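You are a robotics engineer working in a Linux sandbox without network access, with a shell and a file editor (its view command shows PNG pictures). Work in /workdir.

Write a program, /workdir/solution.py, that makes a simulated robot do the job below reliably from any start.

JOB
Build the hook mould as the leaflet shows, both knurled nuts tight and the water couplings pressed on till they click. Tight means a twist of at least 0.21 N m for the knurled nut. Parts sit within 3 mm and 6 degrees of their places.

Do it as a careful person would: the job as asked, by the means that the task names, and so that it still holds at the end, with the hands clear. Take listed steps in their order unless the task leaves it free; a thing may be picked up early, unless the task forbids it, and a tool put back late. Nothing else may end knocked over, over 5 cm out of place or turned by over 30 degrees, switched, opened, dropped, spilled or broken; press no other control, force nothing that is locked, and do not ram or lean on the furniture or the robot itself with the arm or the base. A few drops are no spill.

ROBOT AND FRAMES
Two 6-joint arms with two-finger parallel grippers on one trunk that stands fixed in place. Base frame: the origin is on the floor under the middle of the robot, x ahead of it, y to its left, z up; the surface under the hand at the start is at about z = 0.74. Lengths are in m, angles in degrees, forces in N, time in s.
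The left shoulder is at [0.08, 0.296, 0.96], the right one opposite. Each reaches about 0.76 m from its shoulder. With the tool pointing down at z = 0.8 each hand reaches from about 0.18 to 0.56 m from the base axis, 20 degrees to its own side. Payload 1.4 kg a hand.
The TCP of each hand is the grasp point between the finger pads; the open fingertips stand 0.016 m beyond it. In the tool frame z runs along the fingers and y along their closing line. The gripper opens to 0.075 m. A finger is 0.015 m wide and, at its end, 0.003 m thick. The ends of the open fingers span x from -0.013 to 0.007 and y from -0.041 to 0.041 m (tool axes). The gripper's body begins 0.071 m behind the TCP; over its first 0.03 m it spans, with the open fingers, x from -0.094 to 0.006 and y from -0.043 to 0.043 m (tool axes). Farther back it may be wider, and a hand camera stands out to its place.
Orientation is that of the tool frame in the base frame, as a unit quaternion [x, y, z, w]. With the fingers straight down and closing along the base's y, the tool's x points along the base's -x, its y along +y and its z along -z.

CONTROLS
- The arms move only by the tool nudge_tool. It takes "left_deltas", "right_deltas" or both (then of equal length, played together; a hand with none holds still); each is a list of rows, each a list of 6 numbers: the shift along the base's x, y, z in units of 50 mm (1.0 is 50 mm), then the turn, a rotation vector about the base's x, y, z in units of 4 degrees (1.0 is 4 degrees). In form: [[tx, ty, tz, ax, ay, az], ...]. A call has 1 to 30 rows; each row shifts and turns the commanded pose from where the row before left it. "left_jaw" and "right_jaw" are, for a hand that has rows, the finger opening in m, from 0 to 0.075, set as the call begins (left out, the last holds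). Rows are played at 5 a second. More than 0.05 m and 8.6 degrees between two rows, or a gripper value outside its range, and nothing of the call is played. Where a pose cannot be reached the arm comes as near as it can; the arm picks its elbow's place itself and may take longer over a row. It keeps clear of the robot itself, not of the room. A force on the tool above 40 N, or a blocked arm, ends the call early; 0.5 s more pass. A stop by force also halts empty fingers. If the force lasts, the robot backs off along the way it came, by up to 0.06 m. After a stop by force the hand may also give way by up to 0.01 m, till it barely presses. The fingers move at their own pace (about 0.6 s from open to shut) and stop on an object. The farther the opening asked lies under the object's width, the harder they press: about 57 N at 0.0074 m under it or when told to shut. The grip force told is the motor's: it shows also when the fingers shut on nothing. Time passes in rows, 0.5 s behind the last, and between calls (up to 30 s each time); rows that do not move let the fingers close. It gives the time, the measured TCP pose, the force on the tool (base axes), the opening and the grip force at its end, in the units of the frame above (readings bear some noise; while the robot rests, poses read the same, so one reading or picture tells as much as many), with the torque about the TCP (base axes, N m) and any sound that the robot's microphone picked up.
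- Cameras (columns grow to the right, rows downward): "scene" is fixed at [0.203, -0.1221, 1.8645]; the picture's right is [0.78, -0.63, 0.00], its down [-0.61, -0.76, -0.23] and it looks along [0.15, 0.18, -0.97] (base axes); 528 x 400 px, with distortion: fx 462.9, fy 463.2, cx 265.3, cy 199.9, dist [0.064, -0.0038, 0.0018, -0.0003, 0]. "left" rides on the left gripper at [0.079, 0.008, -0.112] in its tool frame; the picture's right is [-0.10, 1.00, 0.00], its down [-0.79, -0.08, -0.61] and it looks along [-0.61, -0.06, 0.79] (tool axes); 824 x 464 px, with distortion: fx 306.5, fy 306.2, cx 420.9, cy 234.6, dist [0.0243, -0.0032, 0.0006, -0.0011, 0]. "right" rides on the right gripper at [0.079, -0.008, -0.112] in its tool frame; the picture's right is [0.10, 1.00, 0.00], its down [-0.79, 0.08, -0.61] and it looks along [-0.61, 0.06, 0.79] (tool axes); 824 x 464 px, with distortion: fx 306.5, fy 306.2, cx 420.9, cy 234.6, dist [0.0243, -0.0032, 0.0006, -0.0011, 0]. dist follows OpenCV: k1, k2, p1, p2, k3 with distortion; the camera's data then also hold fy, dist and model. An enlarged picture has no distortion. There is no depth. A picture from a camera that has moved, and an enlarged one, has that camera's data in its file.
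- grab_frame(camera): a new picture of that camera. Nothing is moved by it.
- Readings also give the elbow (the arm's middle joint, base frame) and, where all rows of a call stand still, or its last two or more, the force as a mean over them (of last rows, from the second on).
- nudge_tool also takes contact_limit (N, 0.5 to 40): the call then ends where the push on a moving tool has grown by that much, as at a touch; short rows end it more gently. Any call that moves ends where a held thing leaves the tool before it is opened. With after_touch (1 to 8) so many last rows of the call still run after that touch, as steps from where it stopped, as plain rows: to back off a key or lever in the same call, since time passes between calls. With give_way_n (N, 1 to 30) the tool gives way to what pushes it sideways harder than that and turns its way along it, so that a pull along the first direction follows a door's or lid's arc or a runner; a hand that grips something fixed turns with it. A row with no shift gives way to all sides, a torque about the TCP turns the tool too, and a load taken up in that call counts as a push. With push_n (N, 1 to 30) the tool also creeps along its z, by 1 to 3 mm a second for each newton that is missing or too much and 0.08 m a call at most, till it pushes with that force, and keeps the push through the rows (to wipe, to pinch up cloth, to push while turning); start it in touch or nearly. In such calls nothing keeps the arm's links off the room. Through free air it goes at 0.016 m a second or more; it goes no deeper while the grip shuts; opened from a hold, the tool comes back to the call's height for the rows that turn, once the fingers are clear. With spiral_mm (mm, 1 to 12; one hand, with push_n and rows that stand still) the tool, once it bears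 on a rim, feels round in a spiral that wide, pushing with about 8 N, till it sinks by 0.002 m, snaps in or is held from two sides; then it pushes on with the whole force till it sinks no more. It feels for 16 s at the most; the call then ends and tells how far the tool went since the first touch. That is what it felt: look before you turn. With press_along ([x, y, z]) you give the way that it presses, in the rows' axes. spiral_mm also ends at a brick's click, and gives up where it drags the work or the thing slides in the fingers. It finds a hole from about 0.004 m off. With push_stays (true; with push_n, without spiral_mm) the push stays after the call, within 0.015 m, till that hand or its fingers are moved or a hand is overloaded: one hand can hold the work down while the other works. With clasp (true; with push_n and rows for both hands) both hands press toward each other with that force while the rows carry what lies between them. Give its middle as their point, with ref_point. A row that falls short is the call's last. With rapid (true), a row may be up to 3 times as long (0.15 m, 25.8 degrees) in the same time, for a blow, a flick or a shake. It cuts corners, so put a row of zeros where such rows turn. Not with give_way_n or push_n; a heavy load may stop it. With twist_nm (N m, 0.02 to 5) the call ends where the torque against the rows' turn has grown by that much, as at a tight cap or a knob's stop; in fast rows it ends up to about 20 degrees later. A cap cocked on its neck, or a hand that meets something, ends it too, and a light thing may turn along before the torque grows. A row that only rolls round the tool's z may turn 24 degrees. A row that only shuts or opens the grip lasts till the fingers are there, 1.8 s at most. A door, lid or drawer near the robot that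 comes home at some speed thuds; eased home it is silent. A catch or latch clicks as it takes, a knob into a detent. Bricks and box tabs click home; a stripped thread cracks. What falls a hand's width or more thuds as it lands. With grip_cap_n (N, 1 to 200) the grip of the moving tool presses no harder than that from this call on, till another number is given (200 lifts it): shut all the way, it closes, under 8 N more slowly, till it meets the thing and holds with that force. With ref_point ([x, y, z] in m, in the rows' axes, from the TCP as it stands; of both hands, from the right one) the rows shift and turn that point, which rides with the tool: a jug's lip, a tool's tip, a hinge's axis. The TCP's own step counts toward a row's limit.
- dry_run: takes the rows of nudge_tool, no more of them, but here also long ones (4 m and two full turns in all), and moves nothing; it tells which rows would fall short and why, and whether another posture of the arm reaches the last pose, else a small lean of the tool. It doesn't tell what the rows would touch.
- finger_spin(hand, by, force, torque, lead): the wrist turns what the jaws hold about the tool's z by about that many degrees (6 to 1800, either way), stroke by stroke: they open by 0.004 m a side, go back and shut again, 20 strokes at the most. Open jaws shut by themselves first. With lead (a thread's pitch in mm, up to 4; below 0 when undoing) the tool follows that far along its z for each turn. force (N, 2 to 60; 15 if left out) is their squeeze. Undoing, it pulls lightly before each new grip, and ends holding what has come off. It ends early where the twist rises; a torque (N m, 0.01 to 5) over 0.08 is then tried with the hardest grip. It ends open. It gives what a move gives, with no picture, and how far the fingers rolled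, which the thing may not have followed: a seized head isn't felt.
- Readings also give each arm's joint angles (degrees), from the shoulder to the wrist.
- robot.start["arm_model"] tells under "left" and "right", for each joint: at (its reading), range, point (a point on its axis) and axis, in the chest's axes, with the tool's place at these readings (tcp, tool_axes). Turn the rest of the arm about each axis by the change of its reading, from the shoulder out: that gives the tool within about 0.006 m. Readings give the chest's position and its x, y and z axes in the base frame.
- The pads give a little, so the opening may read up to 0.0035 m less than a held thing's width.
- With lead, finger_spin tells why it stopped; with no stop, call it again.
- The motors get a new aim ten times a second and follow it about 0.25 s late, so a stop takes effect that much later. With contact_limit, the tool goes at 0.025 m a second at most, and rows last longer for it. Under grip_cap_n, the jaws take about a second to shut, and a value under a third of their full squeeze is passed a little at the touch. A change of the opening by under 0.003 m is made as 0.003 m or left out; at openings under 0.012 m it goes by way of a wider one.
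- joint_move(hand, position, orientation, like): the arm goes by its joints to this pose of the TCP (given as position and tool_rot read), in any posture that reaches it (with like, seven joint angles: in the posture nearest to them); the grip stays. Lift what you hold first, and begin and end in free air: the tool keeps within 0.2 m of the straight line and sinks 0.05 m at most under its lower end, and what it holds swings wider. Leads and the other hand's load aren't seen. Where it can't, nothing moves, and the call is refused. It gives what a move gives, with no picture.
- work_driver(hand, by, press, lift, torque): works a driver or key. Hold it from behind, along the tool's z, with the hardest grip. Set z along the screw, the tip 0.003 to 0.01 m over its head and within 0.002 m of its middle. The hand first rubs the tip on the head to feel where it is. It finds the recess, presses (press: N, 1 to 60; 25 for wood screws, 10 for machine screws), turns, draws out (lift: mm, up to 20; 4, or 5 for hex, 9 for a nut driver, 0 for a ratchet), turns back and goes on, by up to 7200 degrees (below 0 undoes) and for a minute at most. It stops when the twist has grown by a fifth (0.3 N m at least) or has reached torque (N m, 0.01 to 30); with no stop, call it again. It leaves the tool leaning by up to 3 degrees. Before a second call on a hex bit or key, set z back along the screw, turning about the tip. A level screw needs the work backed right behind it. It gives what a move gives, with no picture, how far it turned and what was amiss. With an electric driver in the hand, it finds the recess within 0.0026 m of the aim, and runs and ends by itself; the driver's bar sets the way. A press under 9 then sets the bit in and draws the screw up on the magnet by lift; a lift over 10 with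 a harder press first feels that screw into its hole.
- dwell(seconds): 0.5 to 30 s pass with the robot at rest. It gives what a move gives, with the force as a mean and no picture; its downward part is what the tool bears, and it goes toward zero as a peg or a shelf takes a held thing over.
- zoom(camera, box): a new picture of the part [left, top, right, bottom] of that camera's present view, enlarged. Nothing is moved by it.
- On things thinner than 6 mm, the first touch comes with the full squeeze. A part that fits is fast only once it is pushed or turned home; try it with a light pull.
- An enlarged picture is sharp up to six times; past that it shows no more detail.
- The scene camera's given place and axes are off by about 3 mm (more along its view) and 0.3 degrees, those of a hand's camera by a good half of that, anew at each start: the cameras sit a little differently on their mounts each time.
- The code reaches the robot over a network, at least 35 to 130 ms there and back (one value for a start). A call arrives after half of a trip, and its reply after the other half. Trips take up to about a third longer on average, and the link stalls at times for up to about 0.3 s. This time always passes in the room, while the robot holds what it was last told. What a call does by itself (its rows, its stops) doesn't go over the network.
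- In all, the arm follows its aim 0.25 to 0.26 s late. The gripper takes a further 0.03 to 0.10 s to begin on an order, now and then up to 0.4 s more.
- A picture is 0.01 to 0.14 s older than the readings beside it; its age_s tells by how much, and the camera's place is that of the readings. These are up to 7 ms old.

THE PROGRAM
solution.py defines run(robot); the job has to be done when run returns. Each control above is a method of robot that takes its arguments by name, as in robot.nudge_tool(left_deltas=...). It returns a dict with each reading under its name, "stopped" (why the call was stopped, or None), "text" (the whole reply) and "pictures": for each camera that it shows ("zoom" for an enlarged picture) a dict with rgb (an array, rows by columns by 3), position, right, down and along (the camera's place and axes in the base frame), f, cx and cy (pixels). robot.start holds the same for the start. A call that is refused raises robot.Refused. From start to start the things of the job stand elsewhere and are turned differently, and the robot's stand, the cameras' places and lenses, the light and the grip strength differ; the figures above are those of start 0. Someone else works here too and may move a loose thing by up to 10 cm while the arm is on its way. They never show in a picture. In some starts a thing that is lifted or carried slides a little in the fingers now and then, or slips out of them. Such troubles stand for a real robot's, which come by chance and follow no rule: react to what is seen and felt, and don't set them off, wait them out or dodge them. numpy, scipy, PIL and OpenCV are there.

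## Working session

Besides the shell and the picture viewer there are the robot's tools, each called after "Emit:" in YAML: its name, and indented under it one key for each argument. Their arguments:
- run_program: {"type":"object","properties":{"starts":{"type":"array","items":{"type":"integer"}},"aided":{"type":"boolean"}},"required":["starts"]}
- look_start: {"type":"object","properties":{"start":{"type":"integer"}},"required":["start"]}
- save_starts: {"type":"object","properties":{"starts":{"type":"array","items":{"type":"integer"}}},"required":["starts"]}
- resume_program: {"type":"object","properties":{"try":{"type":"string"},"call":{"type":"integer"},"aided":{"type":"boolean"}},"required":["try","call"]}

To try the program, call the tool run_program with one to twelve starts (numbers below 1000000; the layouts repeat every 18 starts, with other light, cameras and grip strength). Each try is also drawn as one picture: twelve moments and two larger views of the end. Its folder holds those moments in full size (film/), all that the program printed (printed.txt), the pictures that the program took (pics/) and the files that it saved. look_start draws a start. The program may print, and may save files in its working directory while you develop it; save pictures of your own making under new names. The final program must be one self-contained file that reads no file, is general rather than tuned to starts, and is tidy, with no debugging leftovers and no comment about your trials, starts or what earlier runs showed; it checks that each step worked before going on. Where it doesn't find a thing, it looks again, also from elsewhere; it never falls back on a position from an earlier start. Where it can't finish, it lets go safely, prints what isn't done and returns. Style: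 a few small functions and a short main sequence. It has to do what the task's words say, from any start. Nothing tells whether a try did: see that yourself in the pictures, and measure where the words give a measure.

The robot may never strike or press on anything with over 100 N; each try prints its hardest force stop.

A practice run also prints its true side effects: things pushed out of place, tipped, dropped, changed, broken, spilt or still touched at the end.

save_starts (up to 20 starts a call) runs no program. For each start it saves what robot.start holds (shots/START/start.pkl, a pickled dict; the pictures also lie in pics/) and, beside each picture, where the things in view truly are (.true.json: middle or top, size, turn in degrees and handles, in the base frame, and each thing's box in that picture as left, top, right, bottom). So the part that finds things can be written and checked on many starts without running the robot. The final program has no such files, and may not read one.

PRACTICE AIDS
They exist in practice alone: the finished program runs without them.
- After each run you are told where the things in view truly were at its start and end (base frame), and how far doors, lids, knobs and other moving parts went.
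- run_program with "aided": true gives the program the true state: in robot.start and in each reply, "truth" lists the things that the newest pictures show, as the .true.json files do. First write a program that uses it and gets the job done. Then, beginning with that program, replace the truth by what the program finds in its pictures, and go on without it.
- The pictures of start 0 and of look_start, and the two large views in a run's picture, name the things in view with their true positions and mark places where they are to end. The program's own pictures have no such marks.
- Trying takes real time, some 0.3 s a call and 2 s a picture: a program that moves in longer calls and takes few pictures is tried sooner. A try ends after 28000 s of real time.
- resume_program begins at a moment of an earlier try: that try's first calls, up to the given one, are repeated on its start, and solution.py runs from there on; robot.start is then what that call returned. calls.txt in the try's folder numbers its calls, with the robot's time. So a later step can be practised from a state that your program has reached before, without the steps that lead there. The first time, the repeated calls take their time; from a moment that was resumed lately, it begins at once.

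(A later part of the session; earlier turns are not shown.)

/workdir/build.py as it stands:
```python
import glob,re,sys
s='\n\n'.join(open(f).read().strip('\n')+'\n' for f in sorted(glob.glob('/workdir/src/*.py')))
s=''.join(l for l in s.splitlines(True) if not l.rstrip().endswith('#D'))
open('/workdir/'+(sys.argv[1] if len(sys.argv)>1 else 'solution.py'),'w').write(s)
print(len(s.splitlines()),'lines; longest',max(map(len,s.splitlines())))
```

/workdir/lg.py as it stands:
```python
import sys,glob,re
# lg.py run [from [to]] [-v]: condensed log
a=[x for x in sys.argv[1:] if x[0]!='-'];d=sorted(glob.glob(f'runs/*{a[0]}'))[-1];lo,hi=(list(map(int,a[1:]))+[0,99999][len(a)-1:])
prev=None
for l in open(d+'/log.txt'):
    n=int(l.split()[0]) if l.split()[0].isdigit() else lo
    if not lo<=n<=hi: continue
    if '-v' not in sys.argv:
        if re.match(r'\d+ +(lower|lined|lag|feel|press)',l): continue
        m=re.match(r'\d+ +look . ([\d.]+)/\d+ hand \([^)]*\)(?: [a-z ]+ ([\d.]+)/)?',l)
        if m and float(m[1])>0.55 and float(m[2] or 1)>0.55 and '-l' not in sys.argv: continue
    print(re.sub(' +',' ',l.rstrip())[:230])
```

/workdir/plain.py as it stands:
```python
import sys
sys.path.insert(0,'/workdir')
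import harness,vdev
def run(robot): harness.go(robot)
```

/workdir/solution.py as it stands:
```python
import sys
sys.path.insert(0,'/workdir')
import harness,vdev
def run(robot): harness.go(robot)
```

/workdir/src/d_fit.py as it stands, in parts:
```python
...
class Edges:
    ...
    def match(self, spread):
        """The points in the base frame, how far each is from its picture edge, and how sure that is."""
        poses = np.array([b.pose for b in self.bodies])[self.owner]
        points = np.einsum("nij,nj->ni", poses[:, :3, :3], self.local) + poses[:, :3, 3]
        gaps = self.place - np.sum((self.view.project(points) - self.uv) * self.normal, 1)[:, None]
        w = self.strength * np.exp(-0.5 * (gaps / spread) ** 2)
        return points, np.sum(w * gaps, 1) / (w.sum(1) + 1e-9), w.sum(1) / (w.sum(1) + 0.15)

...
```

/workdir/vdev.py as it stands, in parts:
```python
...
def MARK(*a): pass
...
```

```bash
cd /workdir && python - <<'E'
import glob,re,collections
D=collections.defaultdict(list)
for f in sorted(glob.glob('runs/04[147]_*/log.txt')):
    kind=None
    for l in open(f):
        m=re.match(r'\d+ MARK (\w+)',l)
        if m: kind=m[1]
        m=re.match(r'\d+\s+seated (\S+) (\S+)',l)
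        if m and m[1]!='None': D[kind].append((float(m[1]),float(m[2])))
for k,v in D.items():
    s=sorted(x[0] for x in v);print(k,len(v),s[:9],'med',s[len(s)//2],'rise',sorted(x[1] for x in v)[-5:])
E
```

```text
spacer 68 [0.73, 0.74, 0.75, 0.76, 0.76, 0.77, 0.78, 0.78, 0.78] med 0.82 rise [1.2, 1.22, 1.23, 1.61, 2.31]
ejector 30 [0.71, 0.71, 0.72, 0.73, 0.73, 0.73, 0.73, 0.74, 0.74] med 0.76 rise [0.73, 0.74, 0.75, 0.81, 0.85]
spring 64 [0.13, 0.31, 0.32, 0.57, 0.59, 0.6, 0.63, 0.64, 0.64] med 0.77 rise [2.26, 2.43, 2.47, 2.53, 2.63]
pocket 30 [0.77, 0.77, 0.77, 0.78, 0.78, 0.79, 0.79, 0.79, 0.79] med 0.8 rise [0.48, 0.52, 0.57, 0.64, 0.64]
insert 119 [0.54, 0.71, 0.71, 0.72, 0.72, 0.72, 0.73, 0.73, 0.73] med 0.77 rise [3.62, 3.82, 3.87, 4.08, 5.48]
runner 27 [0.5, 0.74, 0.76, 0.76, 0.76, 0.76, 0.76, 0.77, 0.77] med 0.78 rise [1.49, 1.51, 1.67, 1.73, 2.41]
cover 71 [0.38, 0.45, 0.45, 0.8, 0.8, 0.81, 0.81, 0.81, 0.81] med 0.82 rise [7.6, 7.72, 7.97, 8.22, 8.3]
nut 52 [0.69, 0.72, 0.73, 0.74, 0.74, 0.74, 0.74, 0.74, 0.75] med 0.77 rise [0.94, 1.05, 1.14, 1.17, 1.23]
bush 30 [0.45, 0.46, 0.51, 0.51, 0.52, 0.53, 0.53, 0.55, 0.58] med 0.64 rise [3.44, 3.55, 4.65, 5.42, 5.53]
ring 31 [0.57, 0.63, 0.64, 0.64, 0.64, 0.65, 0.65, 0.66, 0.66] med 0.68 rise [3.99, 5.98, 6.04, 6.23, 6.69]
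coupling 47 [0.58, 0.64, 0.64, 0.65, 0.65, 0.66, 0.67, 0.68, 0.68] med 0.7 rise [1.71, 1.85, 1.88, 1.9, 3.14]
```

Emit:
run_program:
  starts: [271]
  aided: true

```text
start 271: the program ran to its end; ended at 201 s after 131 calls; force stops 0; side effects: none; picture: runs/048_start271/film.png
truly, at the start (base frame, m): mould base middle [0.439, -0.015, 0.789], turned -95.0 degrees; spacer block middle [0.4, 0.449, 0.755], turned -134.0 degrees; return spring middle [0.412, 0.286, 0.75], turned -44.0 degrees; spacer block middle [0.439, -0.194, 0.755], turned 106.0 degrees; return spring middle [0.677, -0.195, 0.75], turned 56.0 degrees; ejector plate middle [0.55, 0.011, 0.767], turned 92.0 degrees; pocket plate middle [0.633, 0.108, 0.748], turned 92.0 degrees; cavity insert middle [0.72, 0.298, 0.748], turned 53.0 degrees; cavity insert middle [0.547, 0.162, 0.748], turned 167.0 degrees; cavity insert middle [0.325, 0.07, 0.748], turned -134.0 degrees; cavity insert middle [0.403, -0.33, 0.748], turned -70.0 degrees; runner bar middle [0.662, -0.092, 0.748], turned -29.0 degrees; cover plate middle [0.569, -0.216, 0.751], turned -88.0 degrees; sprue bush middle [0.287, -0.17, 0.755], turned 112.0 degrees; locating ring middle [0.322, -0.352, 0.745], turned 91.0 degrees; knurled nut middle [0.655, 0.338, 0.747], turned -168.0 degrees
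truly, at the end (base frame, m): mould base middle [0.439, -0.015, 0.789], turned -95.0 degrees; spacer block middle [0.448, 0.09, 0.771], turned -95.0 degrees; spacer block middle [0.431, -0.121, 0.771], turned 85.0 degrees; return spring middle [0.677, -0.195, 0.75], turned 56.0 degrees; ejector plate middle [0.55, 0.011, 0.767], turned 92.0 degrees; pocket plate middle [0.633, 0.108, 0.748], turned 92.0 degrees; cavity insert middle [0.72, 0.298, 0.748], turned 53.0 degrees; cavity insert middle [0.325, 0.07, 0.748], turned -134.0 degrees; cavity insert middle [0.403, -0.33, 0.748], turned -70.0 degrees; runner bar middle [0.662, -0.092, 0.748], turned -29.0 degrees; cover plate middle [0.569, -0.216, 0.751], turned -88.0 degrees; sprue bush middle [0.287, -0.17, 0.755], turned 112.0 degrees; locating ring middle [0.322, -0.352, 0.745], turned 91.0 degrees; knurled nut middle [0.655, 0.338, 0.747], turned -168.0 degrees; water coupling middle [0.286, 0.378, 0.749], turned -178.0 degrees; knurled nut middle [0.326, -0.268, 0.747], turned 128.0 degrees
```

```bash
cd /workdir && sed -i 's/^CAP=.*/CAP=2100/' harness.py && python build.py && grep -n "NOTE\|MARK\|STOP\|FOUND\|SEEN(\|CALL(\|PLAN(" solution.py
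```

```text
1844 lines; longest 120
```

Emit:
run_program:
  starts: [300]

```text
start 300: the program ran to its end; ended at 1840 s after 1121 calls; force stops 0; side effects: none; picture: runs/049_start300/film.png
truly, at the start (base frame, m): mould base middle [0.402, 0.081, 0.789], turned -90.0 degrees; spacer block middle [0.307, 0.241, 0.755], turned -37.0 degrees; return spring middle [0.395, 0.462, 0.75], turned 0.0 degrees; spacer block middle [0.27, -0.151, 0.755], turned 113.0 degrees; return spring middle [0.307, 0.102, 0.75], turned 101.0 degrees; ejector plate middle [0.554, 0.085, 0.767], turned 95.0 degrees; pocket plate middle [0.501, 0.312, 0.748], turned -90.0 degrees; cavity insert middle [0.258, -0.058, 0.748], turned -155.0 degrees; cavity insert middle [0.408, 0.41, 0.748], turned -178.0 degrees; cavity insert middle [0.382, -0.153, 0.748], turned -180.0 degrees; cavity insert middle [0.34, -0.088, 0.748], turned -101.0 degrees; runner bar middle [0.268, 0.138, 0.748], turned 92.0 degrees; cover plate middle [0.541, -0.16, 0.751], turned -85.0 degrees; sprue bush middle [0.334, -0.29, 0.755], turned 87.0 degrees; locating ring middle [0.454, -0.27, 0.745], turned 163.0 degrees; knurled nut middle [0.593, 0.326, 0.747], turned 77.0 degrees
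truly, at the end (base frame, m): mould base middle [0.402, 0.081, 0.789], turned -90.0 degrees; spacer block middle [0.402, 0.187, 0.771], turned -90.0 degrees; spacer block middle [0.402, -0.025, 0.771], turned 90.0 degrees; ejector plate middle [0.401, 0.081, 0.783], turned 90.0 degrees; pocket plate middle [0.402, 0.081, 0.794], turned 90.0 degrees; cavity insert middle [0.402, 0.15, 0.804], turned 90.0 degrees; cover plate middle [0.402, 0.081, 0.823], turned -90.0 degrees; sprue bush middle [0.402, 0.081, 0.827], turned -170.0 degrees; locating ring middle [0.402, 0.081, 0.829], turned -104.0 degrees; knurled nut middle [0.402, 0.187, 0.831], turned 15.0 degrees; water coupling middle [0.402, 0.023, 0.841], turned -38.0 degrees; knurled nut middle [0.401, -0.025, 0.831], turned 168.0 degrees; water coupling middle [0.402, 0.139, 0.84], turned 25.0 degrees
the coupling is not where it was
The mould is built.
```

```bash
cd /workdir && wc -l solution.py && cp solution.py tmp/solution_v1.py && ls runs | tail -3 && grep ^CAP harness.py && df -h /workdir | tail -1
```

```text
1844 solution.py
047_start268
048_start271
049_start300
CAP=2100
/dev/vda        252G   11G   71G  14% /
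```

View /workdir/runs/049_start300/film.png

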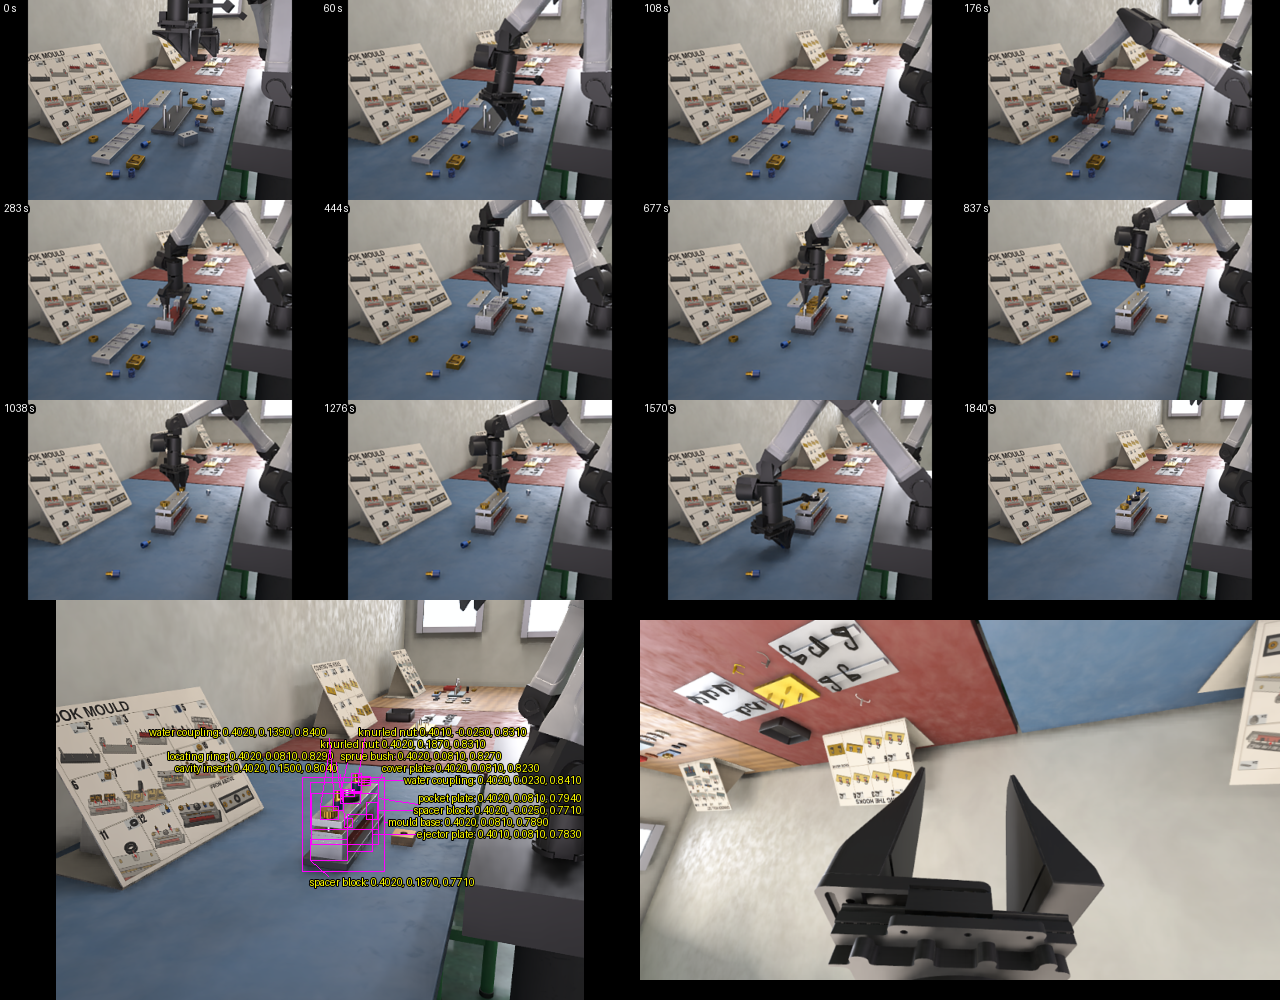

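```bash
cd /workdir && cp plain.py solution.py
```

```text
(no output)
```

Emit:
run_program:
  starts: [289,272,273,274,275,277,279,280,283,284,285,287]
  aided: true

```text
start 289: the program ran to its end; ended at 2239 s after 1381 calls; force stops 1, the hardest at 41 N; side effects: none; picture: runs/050_start289/film.png
truly, at the start (base frame, m): mould base middle [0.439, -0.015, 0.789], turned -95.0 degrees; spacer block middle [0.401, 0.449, 0.755], turned -134.0 degrees; return spring middle [0.412, 0.286, 0.75], turned -44.0 degrees; spacer block middle [0.439, -0.194, 0.755], turned 106.0 degrees; return spring middle [0.677, -0.195, 0.75], turned 56.0 degrees; ejector plate middle [0.55, 0.011, 0.767], turned 92.0 degrees; pocket plate middle [0.633, 0.108, 0.748], turned 92.0 degrees; cavity insert middle [0.72, 0.298, 0.748], turned 53.0 degrees; cavity insert middle [0.547, 0.162, 0.748], turned 167.0 degrees; cavity insert middle [0.325, 0.07, 0.748], turned -134.0 degrees; cavity insert middle [0.403, -0.33, 0.748], turned -70.0 degrees; runner bar middle [0.662, -0.092, 0.748], turned -29.0 degrees; cover plate middle [0.569, -0.217, 0.751], turned -88.0 degrees; sprue bush middle [0.287, -0.17, 0.755], turned 112.0 degrees; locating ring middle [0.322, -0.352, 0.745], turned 91.0 degrees; knurled nut middle [0.655, 0.338, 0.747], turned -168.0 degrees
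truly, at the end (base frame, m): mould base middle [0.439, -0.015, 0.789], turned -95.0 degrees; spacer block middle [0.448, 0.091, 0.771], turned -92.0 degrees; return spring middle [0.435, -0.064, 0.776], turned 139.0 degrees; spacer block middle [0.431, -0.121, 0.771], turned 86.0 degrees; return spring middle [0.444, 0.033, 0.776], turned 61.0 degrees; ejector plate middle [0.439, -0.016, 0.783], turned -95.0 degrees; pocket plate middle [0.439, -0.015, 0.794], turned 85.0 degrees; cavity insert middle [0.437, -0.044, 0.804], turned -95.0 degrees; cavity insert middle [0.445, 0.053, 0.804], turned 86.0 degrees; cavity insert middle [0.442, 0.013, 0.804], turned 85.0 degrees; cavity insert middle [0.434, -0.084, 0.804], turned -95.0 degrees; runner bar middle [0.439, -0.015, 0.804], turned 85.0 degrees; cover plate middle [0.439, -0.015, 0.823], turned -95.0 degrees; sprue bush middle [0.44, -0.015, 0.827], turned 54.0 degrees; locating ring middle [0.439, -0.015, 0.829], turned 85.0 degrees; knurled nut middle [0.448, 0.09, 0.831], turned 173.0 degrees
124 the ejector plate is harder to reach than it seemed
595 the insert is not where it was
744 the cover plate is not where it was
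1252 the coupling is not where it was
1381 The mould is built.

start 272: the program ran to its end; ended at 2010 s after 1259 calls; force stops 0; side effects: none; picture: runs/050_start272/film.png
truly, at the start (base frame, m): mould base middle [0.494, -0.086, 0.789], turned -92.0 degrees; spacer block middle [0.441, 0.172, 0.755], turned 136.0 degrees; return spring middle [0.38, 0.16, 0.75], turned 101.0 degrees; spacer block middle [0.481, -0.283, 0.755], turned -169.0 degrees; return spring middle [0.268, -0.12, 0.75], turned 162.0 degrees; ejector plate middle [0.611, -0.041, 0.767], turned -70.0 degrees; pocket plate middle [0.544, 0.192, 0.748], turned -94.0 degrees; cavity insert middle [0.35, 0.215, 0.748], turned 140.0 degrees; cavity insert middle [0.393, 0.023, 0.748], turned 107.0 degrees; cavity insert middle [0.393, -0.387, 0.748], turned -82.0 degrees; cavity insert middle [0.321, -0.387, 0.748], turned 15.0 degrees; runner bar middle [0.413, -0.294, 0.748], turned 110.0 degrees; cover plate middle [0.611, -0.373, 0.751], turned 177.0 degrees; sprue bush middle [0.323, 0.135, 0.755], turned -86.0 degrees; locating ring middle [0.605, -0.482, 0.745], turned -89.0 degrees; knurled nut middle [0.6, 0.385, 0.747], turned 159.0 degrees
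truly, at the end (base frame, m): mould base middle [0.494, -0.086, 0.789], turned -92.0 degrees; spacer block middle [0.497, 0.019, 0.771], turned 88.0 degrees; spacer block middle [0.49, -0.192, 0.771], turned -91.0 degrees; ejector plate middle [0.493, -0.087, 0.783], turned -92.0 degrees; pocket plate middle [0.493, -0.087, 0.794], turned -92.0 degrees; cavity insert middle [0.494, -0.058, 0.804], turned 88.0 degrees; cavity insert middle [0.495, -0.018, 0.804], turned 88.0 degrees; cover plate middle [0.493, -0.086, 0.823], turned -92.0 degrees; sprue bush middle [0.493, -0.087, 0.827], turned -133.0 degrees; locating ring middle [0.494, -0.086, 0.829], turned -33.0 degrees; knurled nut middle [0.497, 0.02, 0.831], turned 4.0 degrees; water coupling middle [0.491, -0.144, 0.84], turned -6.0 degrees; knurled nut middle [0.49, -0.192, 0.831], turned 66.0 degrees; water coupling middle [0.495, -0.028, 0.84], turned -172.0 degrees
655 the nut is not where it was
1013 the fingers do not get round a nut
1259 The mould is built.

start 273: the program ran to its end; ended at 2079 s after 1245 calls; force stops 0; side effects: none; picture: runs/050_start273/film.png
truly, at the start (base frame, m): mould base middle [0.346, -0.063, 0.789], turned -93.0 degrees; spacer block middle [0.378, 0.405, 0.755], turned -50.0 degrees; return spring middle [0.226, -0.025, 0.75], turned -40.0 degrees; spacer block middle [0.316, -0.241, 0.755], turned -109.0 degrees; return spring middle [0.198, -0.141, 0.75], turned -174.0 degrees; ejector plate middle [0.484, -0.079, 0.767], turned -86.0 degrees; pocket plate middle [0.461, 0.182, 0.748], turned -90.0 degrees; cavity insert middle [0.219, 0.074, 0.748], turned 150.0 degrees; cavity insert middle [0.335, 0.155, 0.748], turned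 140.0 degrees; cavity insert middle [0.198, -0.204, 0.748], turned 162.0 degrees; cavity insert middle [0.355, -0.415, 0.748], turned -79.0 degrees; runner bar middle [0.39, 0.145, 0.748], turned -170.0 degrees; cover plate middle [0.496, -0.317, 0.751], turned -99.0 degrees; sprue bush middle [0.548, -0.083, 0.755], turned 26.0 degrees; locating ring middle [0.394, -0.334, 0.745], turned -133.0 degrees; knurled nut middle [0.554, 0.189, 0.747], turned 167.0 degrees
truly, at the end (base frame, m): mould base middle [0.346, -0.063, 0.789], turned -93.0 degrees; spacer block middle [0.352, 0.043, 0.771], turned -95.0 degrees; spacer block middle [0.34, -0.169, 0.771], turned -93.0 degrees; ejector plate middle [0.346, -0.063, 0.783], turned -94.0 degrees; pocket plate middle [0.346, -0.063, 0.794], turned -94.0 degrees; cover plate middle [0.346, -0.063, 0.823], turned -93.0 degrees; sprue bush middle [0.346, -0.062, 0.827], turned -31.0 degrees; locating ring middle [0.347, -0.062, 0.829], turned -88.0 degrees; knurled nut middle [0.352, 0.043, 0.831], turned 55.0 degrees; water coupling middle [0.349, -0.005, 0.84], turned -106.0 degrees; knurled nut middle [0.34, -0.168, 0.831], turned -179.0 degrees; water coupling middle [0.343, -0.12, 0.841], turned 151.0 degrees
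109 the ejector plate is not where it was
160 stopped in row 8 (right hand): the held thing left the tool; the commanded pose is now the measured one
1047 the coupling is not where it was
1245 The mould is built.

start 274: the program ran to its end; ended at 2020 s after 1297 calls; force stops 0; side effects: none; picture: runs/050_start274/film.png
truly, at the start (base frame, m): mould base middle [0.504, 0.11, 0.789], turned -91.0 degrees; spacer block middle [0.614, 0.179, 0.755], turned -12.0 degrees; return spring middle [0.428, 0.17, 0.75], turned -106.0 degrees; spacer block middle [0.56, -0.09, 0.755], turned -44.0 degrees; return spring middle [0.461, -0.057, 0.75], turned 102.0 degrees; ejector plate middle [0.646, 0.031, 0.767], turned 96.0 degrees; pocket plate middle [0.618, 0.498, 0.748], turned -175.0 degrees; cavity insert middle [0.361, 0.228, 0.748], turned 119.0 degrees; cavity insert middle [0.349, 0.439, 0.748], turned 90.0 degrees; cavity insert middle [0.389, -0.017, 0.748], turned -154.0 degrees; cavity insert middle [0.373, 0.158, 0.748], turned 2.0 degrees; runner bar middle [0.463, 0.363, 0.748], turned -56.0 degrees; cover plate middle [0.632, -0.218, 0.751], turned 162.0 degrees; sprue bush middle [0.438, -0.228, 0.755], turned -176.0 degrees; locating ring middle [0.447, -0.169, 0.745], turned -31.0 degrees; knurled nut middle [0.321, 0.058, 0.747], turned -88.0 degrees
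truly, at the end (base frame, m): mould base middle [0.504, 0.109, 0.789], turned -91.0 degrees; spacer block middle [0.506, 0.215, 0.771], turned -91.0 degrees; spacer block middle [0.502, 0.003, 0.771], turned -91.0 degrees; ejector plate middle [0.504, 0.109, 0.783], turned 89.0 degrees; pocket plate middle [0.504, 0.109, 0.794], turned 89.0 degrees; cavity insert middle [0.505, 0.138, 0.804], turned 88.0 degrees; cavity insert middle [0.503, 0.08, 0.804], turned -91.0 degrees; cavity insert middle [0.505, 0.178, 0.804], turned 89.0 degrees; cavity insert middle [0.502, 0.04, 0.804], turned -92.0 degrees; runner bar middle [0.504, 0.109, 0.804], turned -92.0 degrees; cover plate middle [0.504, 0.109, 0.823], turned -91.0 degrees; sprue bush middle [0.503, 0.11, 0.827], turned -89.0 degrees; locating ring middle [0.503, 0.109, 0.829], turned 132.0 degrees; knurled nut middle [0.506, 0.215, 0.831], turned -80.0 degrees; water coupling middle [0.505, 0.167, 0.84], turned 114.0 degrees; knurled nut middle [0.501, 0.003, 0.831], turned 34.0 degrees
311 stopped in row 8 (left hand): the held thing left the tool; the commanded pose is now the measured one
330 stopped in row 1 (left hand): the held thing left the tool; the commanded pose is now the measured one
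354 stopped in row 4 (left hand): the held thing left the tool; the commanded pose is now the measured one
1297 The mould is built.

start 275: the program ran to its end; ended at 1863 s after 1222 calls; force stops 0; side effects: none; picture: runs/050_start275/film.png
truly, at the start (base frame, m): mould base middle [0.344, 0.041, 0.789], turned -82.0 degrees; spacer block middle [0.21, 0.303, 0.755], turned 100.0 degrees; return spring middle [0.226, 0.238, 0.75], turned -128.0 degrees; spacer block middle [0.474, -0.043, 0.755], turned -65.0 degrees; return spring middle [0.245, -0.397, 0.75], turned 147.0 degrees; ejector plate middle [0.481, 0.097, 0.767], turned -94.0 degrees; pocket plate middle [0.378, 0.475, 0.748], turned -93.0 degrees; cavity insert middle [0.235, 0.421, 0.748], turned 7.0 degrees; cavity insert middle [0.452, 0.253, 0.748], turned 92.0 degrees; cavity insert middle [0.195, -0.092, 0.748], turned -119.0 degrees; cavity insert middle [0.341, -0.247, 0.748], turned -103.0 degrees; runner bar middle [0.342, 0.242, 0.748], turned -151.0 degrees; cover plate middle [0.512, -0.303, 0.751], turned -123.0 degrees; sprue bush middle [0.413, -0.138, 0.755], turned 96.0 degrees; locating ring middle [0.222, -0.242, 0.745], turned 65.0 degrees; knurled nut middle [0.498, 0.331, 0.747], turned 36.0 degrees
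truly, at the end (base frame, m): mould base middle [0.344, 0.041, 0.789], turned -82.0 degrees; spacer block middle [0.33, 0.146, 0.771], turned -83.0 degrees; spacer block middle [0.358, -0.064, 0.771], turned -82.0 degrees; ejector plate middle [0.344, 0.041, 0.783], turned -82.0 degrees; pocket plate middle [0.344, 0.041, 0.794], turned 98.0 degrees; cover plate middle [0.344, 0.041, 0.823], turned -83.0 degrees; sprue bush middle [0.344, 0.041, 0.827], turned -152.0 degrees; locating ring middle [0.344, 0.042, 0.829], turned 94.0 degrees; knurled nut middle [0.33, 0.146, 0.831], turned -140.0 degrees; water coupling middle [0.351, -0.016, 0.84], turned 94.0 degrees; knurled nut middle [0.357, -0.064, 0.831], turned -141.0 degrees; water coupling middle [0.336, 0.099, 0.84], turned -6.0 degrees
1222 The mould is built.

start 277: the program ran to its end; ended at 1783 s after 1154 calls; force stops 0; side effects: none; picture: runs/050_start277/film.png
truly, at the start (base frame, m): mould base middle [0.447, 0.008, 0.789], turned -97.0 degrees; spacer block middle [0.298, 0.403, 0.755], turned 41.0 degrees; return spring middle [0.617, 0.189, 0.75], turned -67.0 degrees; spacer block middle [0.449, -0.183, 0.755], turned -154.0 degrees; return spring middle [0.337, -0.296, 0.75], turned -68.0 degrees; ejector plate middle [0.519, 0.257, 0.767], turned 87.0 degrees; pocket plate middle [0.466, 0.499, 0.748], turned -171.0 degrees; cavity insert middle [0.376, 0.236, 0.748], turned -39.0 degrees; cavity insert middle [0.352, 0.08, 0.748], turned 91.0 degrees; cavity insert middle [0.293, -0.088, 0.748], turned -113.0 degrees; cavity insert middle [0.546, 0.063, 0.748], turned 5.0 degrees; runner bar middle [0.636, -0.094, 0.748], turned -99.0 degrees; cover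 plate middle [0.613, -0.252, 0.751], turned -82.0 degrees; sprue bush middle [0.291, -0.233, 0.755], turned 30.0 degrees; locating ring middle [0.366, -0.428, 0.745], turned 50.0 degrees; knurled nut middle [0.632, 0.413, 0.747], turned 31.0 degrees
truly, at the end (base frame, m): mould base middle [0.447, 0.007, 0.789], turned -97.0 degrees; spacer block middle [0.459, 0.113, 0.771], turned -96.0 degrees; spacer block middle [0.435, -0.098, 0.771], turned -97.0 degrees; ejector plate middle [0.447, 0.007, 0.783], turned 83.0 degrees; pocket plate middle [0.447, 0.007, 0.794], turned 83.0 degrees; cover plate middle [0.447, 0.007, 0.823], turned 83.0 degrees; sprue bush middle [0.447, 0.007, 0.827], turned -34.0 degrees; locating ring middle [0.447, 0.007, 0.829], turned 53.0 degrees; knurled nut middle [0.459, 0.112, 0.831], turned -83.0 degrees; water coupling middle [0.454, 0.065, 0.84], turned 62.0 degrees; knurled nut middle [0.435, -0.098, 0.831], turned 56.0 degrees; water coupling middle [0.44, -0.051, 0.84], turned 65.0 degrees
41 stopped in row 5 (left hand): the held thing left the tool; the commanded pose is now the measured one
176 the spring is not where it was
567 the cover plate is not where it was
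1154 The mould is built.

start 279: the program ran to its end; ended at 1999 s after 1276 calls; force stops 0; side effects: none; picture: runs/050_start279/film.png
truly, at the start (base frame, m): mould base middle [0.442, -0.017, 0.789], turned 93.0 degrees; spacer block middle [0.327, 0.164, 0.755], turned 51.0 degrees; return spring middle [0.601, 0.009, 0.75], turned 42.0 degrees; spacer block middle [0.255, -0.355, 0.755], turned -64.0 degrees; return spring middle [0.359, -0.133, 0.75], turned 180.0 degrees; ejector plate middle [0.53, -0.01, 0.767], turned -89.0 degrees; pocket plate middle [0.594, 0.246, 0.748], turned -1.0 degrees; cavity insert middle [0.242, 0.285, 0.748], turned -167.0 degrees; cavity insert middle [0.572, 0.134, 0.748], turned 18.0 degrees; cavity insert middle [0.329, -0.277, 0.748], turned 151.0 degrees; cavity insert middle [0.588, -0.154, 0.748], turned -170.0 degrees; runner bar middle [0.304, 0.273, 0.748], turned -167.0 degrees; cover plate middle [0.513, -0.341, 0.751], turned -106.0 degrees; sprue bush middle [0.228, 0.133, 0.755], turned -2.0 degrees; locating ring middle [0.333, -0.459, 0.745], turned 173.0 degrees; knurled nut middle [0.425, 0.167, 0.747], turned -120.0 degrees
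truly, at the end (base frame, m): mould base middle [0.442, -0.016, 0.789], turned 93.0 degrees; spacer block middle [0.437, 0.089, 0.771], turned 92.0 degrees; return spring middle [0.439, 0.033, 0.776], turned 129.0 degrees; spacer block middle [0.446, -0.122, 0.771], turned 92.0 degrees; return spring middle [0.443, -0.065, 0.776], turned -170.0 degrees; ejector plate middle [0.442, -0.017, 0.783], turned -88.0 degrees; pocket plate middle [0.442, -0.017, 0.794], turned -88.0 degrees; cavity insert middle [0.44, 0.012, 0.804], turned 93.0 degrees; cavity insert middle [0.438, 0.052, 0.804], turned 92.0 degrees; cavity insert middle [0.443, -0.046, 0.804], turned -87.0 degrees; cavity insert middle [0.445, -0.086, 0.804], turned -88.0 degrees; runner bar middle [0.442, -0.016, 0.804], turned 93.0 degrees; cover plate middle [0.441, -0.016, 0.823], turned -87.0 degrees; sprue bush middle [0.441, -0.016, 0.827], turned -100.0 degrees; locating ring middle [0.441, -0.016, 0.829], turned -3.0 degrees; knurled nut middle [0.437, 0.09, 0.831], turned 45.0 degrees
112 the ejector plate is not where it was
1086 the coupling is not where it was
1276 The mould is built.

start 280: the program ran to its end; ended at 2094 s after 1384 calls; force stops 0; side effects: none; picture: runs/050_start280/film.png
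truly, at the start (base frame, m): mould base middle [0.513, -0.039, 0.789], turned -87.0 degrees; spacer block middle [0.409, 0.226, 0.755], turned -177.0 degrees; return spring middle [0.428, 0.106, 0.75], turned -174.0 degrees; spacer block middle [0.621, -0.402, 0.755], turned 88.0 degrees; return spring middle [0.686, 0.0, 0.75], turned -7.0 degrees; ejector plate middle [0.626, -0.09, 0.767], turned -92.0 degrees; pocket plate middle [0.628, 0.254, 0.748], turned -106.0 degrees; cavity insert middle [0.349, 0.028, 0.748], turned 71.0 degrees; cavity insert middle [0.516, 0.15, 0.748], turned -14.0 degrees; cavity insert middle [0.383, -0.271, 0.748], turned -49.0 degrees; cavity insert middle [0.502, -0.435, 0.748], turned -109.0 degrees; runner bar middle [0.339, 0.192, 0.748], turned -13.0 degrees; cover plate middle [0.395, -0.471, 0.751], turned 88.0 degrees; sprue bush middle [0.409, 0.039, 0.755], turned -5.0 degrees; locating ring middle [0.575, -0.475, 0.745], turned -167.0 degrees; knurled nut middle [0.526, 0.381, 0.747], turned 140.0 degrees
truly, at the end (base frame, m): mould base middle [0.513, -0.038, 0.789], turned -87.0 degrees; spacer block middle [0.508, 0.068, 0.771], turned -88.0 degrees; spacer block middle [0.518, -0.144, 0.771], turned 93.0 degrees; ejector plate middle [0.513, -0.038, 0.783], turned -88.0 degrees; pocket plate middle [0.512, -0.038, 0.794], turned -87.0 degrees; cover plate middle [0.513, -0.038, 0.823], turned -87.0 degrees; sprue bush middle [0.513, -0.038, 0.827], turned -97.0 degrees; locating ring middle [0.512, -0.038, 0.829], turned -136.0 degrees; knurled nut middle [0.508, 0.068, 0.831], turned 15.0 degrees; water coupling middle [0.51, 0.02, 0.84], turned 105.0 degrees; knurled nut middle [0.517, -0.144, 0.831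], turned -72.0 degrees; water coupling middle [0.515, -0.096, 0.84], turned 93.0 degrees
232 there is no way to take the spring
236 the spring is harder to reach than it seemed
291 the spring has not gone right down
299 the spring is not where it was
1384 The mould is built.

start 283: the program ran to its end; ended at 2262 s after 958 calls; force stops 0; side effects: none; picture: runs/050_start283/film.png
truly, at the start (base frame, m): mould base middle [0.459, 0.04, 0.789], turned -101.0 degrees; spacer block middle [0.371, 0.231, 0.755], turned 83.0 degrees; return spring middle [0.669, 0.505, 0.75], turned 133.0 degrees; spacer block middle [0.53, -0.182, 0.755], turned 49.0 degrees; return spring middle [0.668, -0.265, 0.75], turned 19.0 degrees; ejector plate middle [0.584, -0.008, 0.767], turned -86.0 degrees; pocket plate middle [0.604, 0.352, 0.748], turned -89.0 degrees; cavity insert middle [0.305, 0.071, 0.748], turned -52.0 degrees; cavity insert middle [0.495, 0.245, 0.748], turned -73.0 degrees; cavity insert middle [0.355, -0.077, 0.748], turned 8.0 degrees; cavity insert middle [0.398, -0.204, 0.748], turned -71.0 degrees; runner bar middle [0.535, 0.325, 0.748], turned 19.0 degrees; cover plate middle [0.546, -0.362, 0.751], turned 95.0 degrees; sprue bush middle [0.346, 0.133, 0.755], turned 166.0 degrees; locating ring middle [0.412, -0.35, 0.745], turned -173.0 degrees; knurled nut middle [0.335, 0.474, 0.747], turned 45.0 degrees
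truly, at the end (base frame, m): mould base middle [0.459, 0.039, 0.789], turned -101.0 degrees; spacer block middle [0.479, 0.144, 0.771], turned 79.0 degrees; return spring middle [0.451, -0.009, 0.776], turned 35.0 degrees; spacer block middle [0.441, -0.065, 0.771], turned 80.0 degrees; return spring middle [0.469, 0.087, 0.776], turned 19.0 degrees; ejector plate middle [0.46, 0.04, 0.783], turned -101.0 degrees; pocket plate middle [0.604, 0.352, 0.748], turned -89.0 degrees; cavity insert middle [0.305, 0.071, 0.748], turned -52.0 degrees; cavity insert middle [0.495, 0.245, 0.748], turned -73.0 degrees; cavity insert middle [0.355, -0.077, 0.748], turned 8.0 degrees; cavity insert middle [0.398, -0.204, 0.748], turned -71.0 degrees; runner bar middle [0.535, 0.325, 0.748], turned 19.0 degrees; cover plate middle [0.546, -0.362, 0.751], turned 95.0 degrees; sprue bush middle [0.346, 0.133, 0.755], turned 166.0 degrees; locating ring middle [0.412, -0.35, 0.745], turned -173.0 degrees; knurled nut middle [0.335, 0.474, 0.747], turned 45.0 degrees
291 stopped in row 1 (right hand): the held thing left the tool; the commanded pose is now the measured one
319 the spring is not where it was
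332 the spring is not where it was
337 the spring is not where it was
374 there is no way to take the spring
488 there is no way to take the spring
516 the spring is not where it was
547 the spring is not where it was
657 the spring is not where it was
671 there is no way to take the spring
705 the spring is not where it was
956 no spring was found
958 Not done: the spring, the pocket plate, the insert, the runner bar, the cover plate, the nut, the bush, the ring, the coupling

start 284: the program ran to its end; ended at 2121 s after 1359 calls; force stops 0; side effects: none; picture: runs/050_start284/film.png
truly, at the start (base frame, m): mould base middle [0.458, 0.02, 0.789], turned 77.0 degrees; spacer block middle [0.429, 0.413, 0.755], turned 56.0 degrees; return spring middle [0.397, 0.255, 0.75], turned -129.0 degrees; spacer block middle [0.295, -0.209, 0.755], turned -46.0 degrees; return spring middle [0.286, -0.137, 0.75], turned 59.0 degrees; ejector plate middle [0.592, 0.015, 0.767], turned 86.0 degrees; pocket plate middle [0.688, 0.34, 0.748], turned -13.0 degrees; cavity insert middle [0.384, 0.331, 0.748], turned 110.0 degrees; cavity insert middle [0.486, 0.211, 0.748], turned 25.0 degrees; cavity insert middle [0.325, 0.123, 0.748], turned -64.0 degrees; cavity insert middle [0.373, -0.167, 0.748], turned 85.0 degrees; runner bar middle [0.547, -0.172, 0.748], turned -173.0 degrees; cover plate middle [0.564, -0.356, 0.751], turned -99.0 degrees; sprue bush middle [0.363, -0.244, 0.755], turned 7.0 degrees; locating ring middle [0.438, -0.248, 0.745], turned 23.0 degrees; knurled nut middle [0.486, 0.483, 0.747], turned -20.0 degrees
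truly, at the end (base frame, m): mould base middle [0.458, 0.021, 0.789], turned 77.0 degrees; spacer block middle [0.483, 0.123, 0.771], turned 77.0 degrees; spacer block middle [0.434, -0.083, 0.771], turned -102.0 degrees; ejector plate middle [0.459, 0.021, 0.783], turned 77.0 degrees; pocket plate middle [0.458, 0.02, 0.794], turned -103.0 degrees; cavity insert middle [0.465, 0.049, 0.804], turned 77.0 degrees; cavity insert middle [0.452, -0.008, 0.804], turned -104.0 degrees; cavity insert middle [0.475, 0.088, 0.804], turned 76.0 degrees; cavity insert middle [0.442, -0.046, 0.804], turned -104.0 degrees; runner bar middle [0.458, 0.02, 0.804], turned -103.0 degrees; cover plate middle [0.458, 0.02, 0.823], turned -103.0 degrees; sprue bush middle [0.458, 0.02, 0.827], turned 125.0 degrees; locating ring middle [0.459, 0.02, 0.829], turned -149.0 degrees; knurled nut middle [0.483, 0.124, 0.831], turned 47.0 degrees; water coupling middle [0.445, -0.036, 0.841], turned 41.0 degrees; knurled nut middle [0.434, -0.083, 0.831], turned -6.0 degrees
41 stopped in row 1 (right hand): the held thing left the tool; the commanded pose is now the measured one
483 stopped in row 3 (right hand): the held thing left the tool; the commanded pose is now the measured one
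535 stopped in row 4 (right hand): the held thing left the tool; the commanded pose is now the measured one
941 stopped in row 6 (right hand): the held thing left the tool; the commanded pose is now the measured one
970 the bush is not where it was
1046 the bush is not where it was
1130 stopped in row 5 (right hand): the held thing left the tool; the commanded pose is now the measured one
1205 stopped in row 6 (left hand): the held thing left the tool; the commanded pose is now the measured one
1359 The mould is built.

start 285: the program ran to its end; ended at 1973 s after 1320 calls; force stops 0; side effects: none; picture: runs/050_start285/film.png
truly, at the start (base frame, m): mould base middle [0.383, -0.096, 0.789], turned -90.0 degrees; spacer block middle [0.274, 0.197, 0.755], turned -118.0 degrees; return spring middle [0.295, 0.302, 0.75], turned -166.0 degrees; spacer block middle [0.454, -0.449, 0.755], turned 25.0 degrees; return spring middle [0.374, -0.313, 0.75], turned 170.0 degrees; ejector plate middle [0.565, -0.113, 0.767], turned -94.0 degrees; pocket plate middle [0.533, 0.168, 0.748], turned -91.0 degrees; cavity insert middle [0.413, 0.26, 0.748], turned 42.0 degrees; cavity insert middle [0.256, 0.066, 0.748], turned 155.0 degrees; cavity insert middle [0.282, -0.052, 0.748], turned 23.0 degrees; cavity insert middle [0.233, -0.241, 0.748], turned 7.0 degrees; runner bar middle [0.369, 0.079, 0.748], turned -6.0 degrees; cover plate middle [0.553, -0.419, 0.751], turned -96.0 degrees; sprue bush middle [0.365, -0.448, 0.755], turned 95.0 degrees; locating ring middle [0.358, -0.378, 0.745], turned 96.0 degrees; knurled nut middle [0.627, 0.148, 0.747], turned -47.0 degrees
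truly, at the end (base frame, m): mould base middle [0.383, -0.096, 0.789], turned -90.0 degrees; spacer block middle [0.383, 0.01, 0.771], turned 90.0 degrees; spacer block middle [0.383, -0.202, 0.771], turned 90.0 degrees; ejector plate middle [0.382, -0.096, 0.783], turned -90.0 degrees; pocket plate middle [0.383, -0.096, 0.794], turned -90.0 degrees; cover plate middle [0.383, -0.096, 0.823], turned -90.0 degrees; sprue bush middle [0.383, -0.096, 0.827], turned -152.0 degrees; locating ring middle [0.383, -0.096, 0.829], turned -160.0 degrees; knurled nut middle [0.383, 0.01, 0.831], turned -25.0 degrees; water coupling middle [0.383, -0.038, 0.841], turned -50.0 degrees; knurled nut middle [0.382, -0.202, 0.831], turned 80.0 degrees; water coupling middle [0.383, -0.154, 0.84], turned -77.0 degrees
94 stopped in row 8 (left hand): the held thing left the tool; the commanded pose is now the measured one
126 the spacer is not where it was
656 the cover plate is not where it was
1320 The mould is built.

start 287: the program ran to its end; ended at 1843 s after 1172 calls; force stops 0; side effects: none; picture: runs/050_start287/film.png
truly, at the start (base frame, m): mould base middle [0.367, -0.079, 0.789], turned -89.0 degrees; spacer block middle [0.34, 0.193, 0.755], turned 28.0 degrees; return spring middle [0.309, 0.364, 0.75], turned -14.0 degrees; spacer block middle [0.337, -0.413, 0.755], turned 57.0 degrees; return spring middle [0.493, -0.226, 0.75], turned -97.0 degrees; ejector plate middle [0.466, -0.092, 0.767], turned -88.0 degrees; pocket plate middle [0.437, 0.195, 0.748], turned -100.0 degrees; cavity insert middle [0.528, 0.203, 0.748], turned 1.0 degrees; cavity insert middle [0.241, 0.117, 0.748], turned 86.0 degrees; cavity insert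 middle [0.189, -0.433, 0.748], turned 34.0 degrees; cavity insert middle [0.493, -0.271, 0.748], turned 93.0 degrees; runner bar middle [0.544, -0.141, 0.748], turned -171.0 degrees; cover plate middle [0.549, -0.359, 0.751], turned 10.0 degrees; sprue bush middle [0.263, -0.26, 0.755], turned 65.0 degrees; locating ring middle [0.215, -0.346, 0.745], turned -19.0 degrees; knurled nut middle [0.198, 0.257, 0.747], turned -110.0 degrees
truly, at the end (base frame, m): mould base middle [0.368, -0.079, 0.789], turned -88.0 degrees; spacer block middle [0.365, 0.027, 0.771], turned 92.0 degrees; ejector plate middle [0.368, -0.079, 0.783], turned -88.0 degrees; pocket plate middle [0.368, -0.078, 0.794], turned -88.0 degrees; cover plate middle [0.369, -0.079, 0.823], turned 92.0 degrees; sprue bush middle [0.369, -0.079, 0.827], turned 117.0 degrees; locating ring middle [0.368, -0.079, 0.829], turned 90.0 degrees; knurled nut middle [0.365, 0.027, 0.831], turned -30.0 degrees; water coupling middle [0.37, -0.137, 0.84], turned -38.0 degrees; knurled nut middle [0.372, -0.185, 0.831], turned -161.0 degrees; water coupling middle [0.367, -0.021, 0.84], turned 173.0 degrees
121 the ejector plate is not where it was
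397 the insert is not where it was
412 the fingers do not get round the insert
424 the fingers do not get round the insert
451 the insert is not where it was
606 the nut is harder to reach than it seemed
1172 The mould is built.
```

```bash
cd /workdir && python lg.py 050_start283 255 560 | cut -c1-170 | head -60
```

```text
260 MARK spring t=369 cpu=38
260 PLAN right spring (380.8 69.1) cost 3.57 w 15.60 tilt 20 to (431.3 4.9) tilt 20
271 look r 0.70/1393 hand (0.3 0.1 -0.0 0.0 0.0 0.1) spring 0.53/50 true(-0.2 -0.8 0.6 0.0 0.0)
291 ! nudge_tool stopped in row 1 (right hand): the held thing left the tool; the commanded pose is now the measured one
291 PRINT stopped in row 1 (right hand): the held thing left the tool; the commanded pose is now the measured one
294 MARK spring t=411 cpu=42
316 PLAN left spring (290.4 164.0) cost 12.58 w 15.60 tilt 0 to (349.6 189.1) stage 90>90 tilt 0
319 PRINT the spring is not where it was
322 MARK spring t=477 cpu=54
329 PLAN left spring (297.0 146.0) cost 13.20 w 15.60 tilt 36 to (285.2 -52.3) stage 90>0 tilt 54
332 PRINT the spring is not where it was
335 MARK spring t=512 cpu=61
335 PLAN left spring (463.1 341.6) cost 13.87 w 15.60 tilt 20 to (476.2 407.4) stage 90>90 tilt 20
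337 look l 0.68/1489 hand (-1.6 -2.0 -0.2 0.2 -0.1 0.2) spring 0.21/33 true(-12.3 -235.1 28.2 0.0 -90.0) spring:0.21
337 PRINT the spring is not where it was
340 MARK spring t=524 cpu=65
374 PRINT there is no way to take the spring
374 MARK spring t=622 cpu=80
488 PRINT there is no way to take the spring
488 MARK spring t=932 cpu=119
513 PLAN left spring (294.8 164.4) cost 13.55 w 15.60 tilt 20 to (276.6 293.5) stage 90>90 tilt 20
516 look l 0.71/747 hand (0.4 0.2 0.1 0.0 0.1 -0.1) spring 0.33/34 true(162.5 -55.5 28.2 0.0 -90.0) spring:0.33
516 PRINT the spring is not where it was
519 MARK spring t=1018 cpu=133
545 PLAN left spring (427.8 8.2) cost 13.36 w 15.60 tilt 47 to (378.1 62.9) stage 0>0 tilt 48
547 look l 0.71/679 hand (-1.3 0.0 -0.0 -0.1 0.0 0.2) spring 0.26/40 true(5.0 -3.0 -5.2 0.0 -1.9) spring:0.26
547 PRINT the spring is not where it was
550 MARK spring t=1105 cpu=146
```

```bash
cd /workdir && python lg.py 050_start283 278 300 -v | cut -c1-200 | head -50; grep -n "force" runs/050_start289/log.txt | cut -c1-220
```

```text
278 feel 0.58 [np.float64(0.6)] (-0.0 -0.0 0.1 -0.0 0.1 -0.0)
278 look r 0.68/1045 hand (0.3 -1.9 0.2 -0.0 0.0 0.2) spring 0.63/48 true(4.2 2.0 -3.0 0.0 -0.3)
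278 lined 28.50 (1.7 27.6)
286 feel 0.60 [np.float64(0.59)] (0.2 0.0 -0.1 -0.0 0.9 0.0)
286 look r 0.69/1024 hand (-0.5 0.0 0.1 0.0 -0.2 0.1) spring 0.60/48 true(3.5 1.5 -2.2 0.0 3.8)
286 lined 20.50 (2.3 21.8)
291 ! nudge_tool stopped in row 1 (right hand): the held thing left the tool; the commanded pose is now the measured one
291 PRINT stopped in row 1 (right hand): the held thing left the tool; the commanded pose is now the measured one
294 MARK spring t=411 cpu=42
297 look l 0.76/866 hand (-0.0 -0.3 1.4 -0.1 0.1 0.2)
299 look l 0.76/862 hand (0.1 0.7 0.3 -0.1 0.0 -0.1)
348:552   ! nudge_tool stopped in row 17 (right hand): the force on the tool passed its limit at 41 N (the readings are from after the stop); the commanded pose is now the measured one 
```

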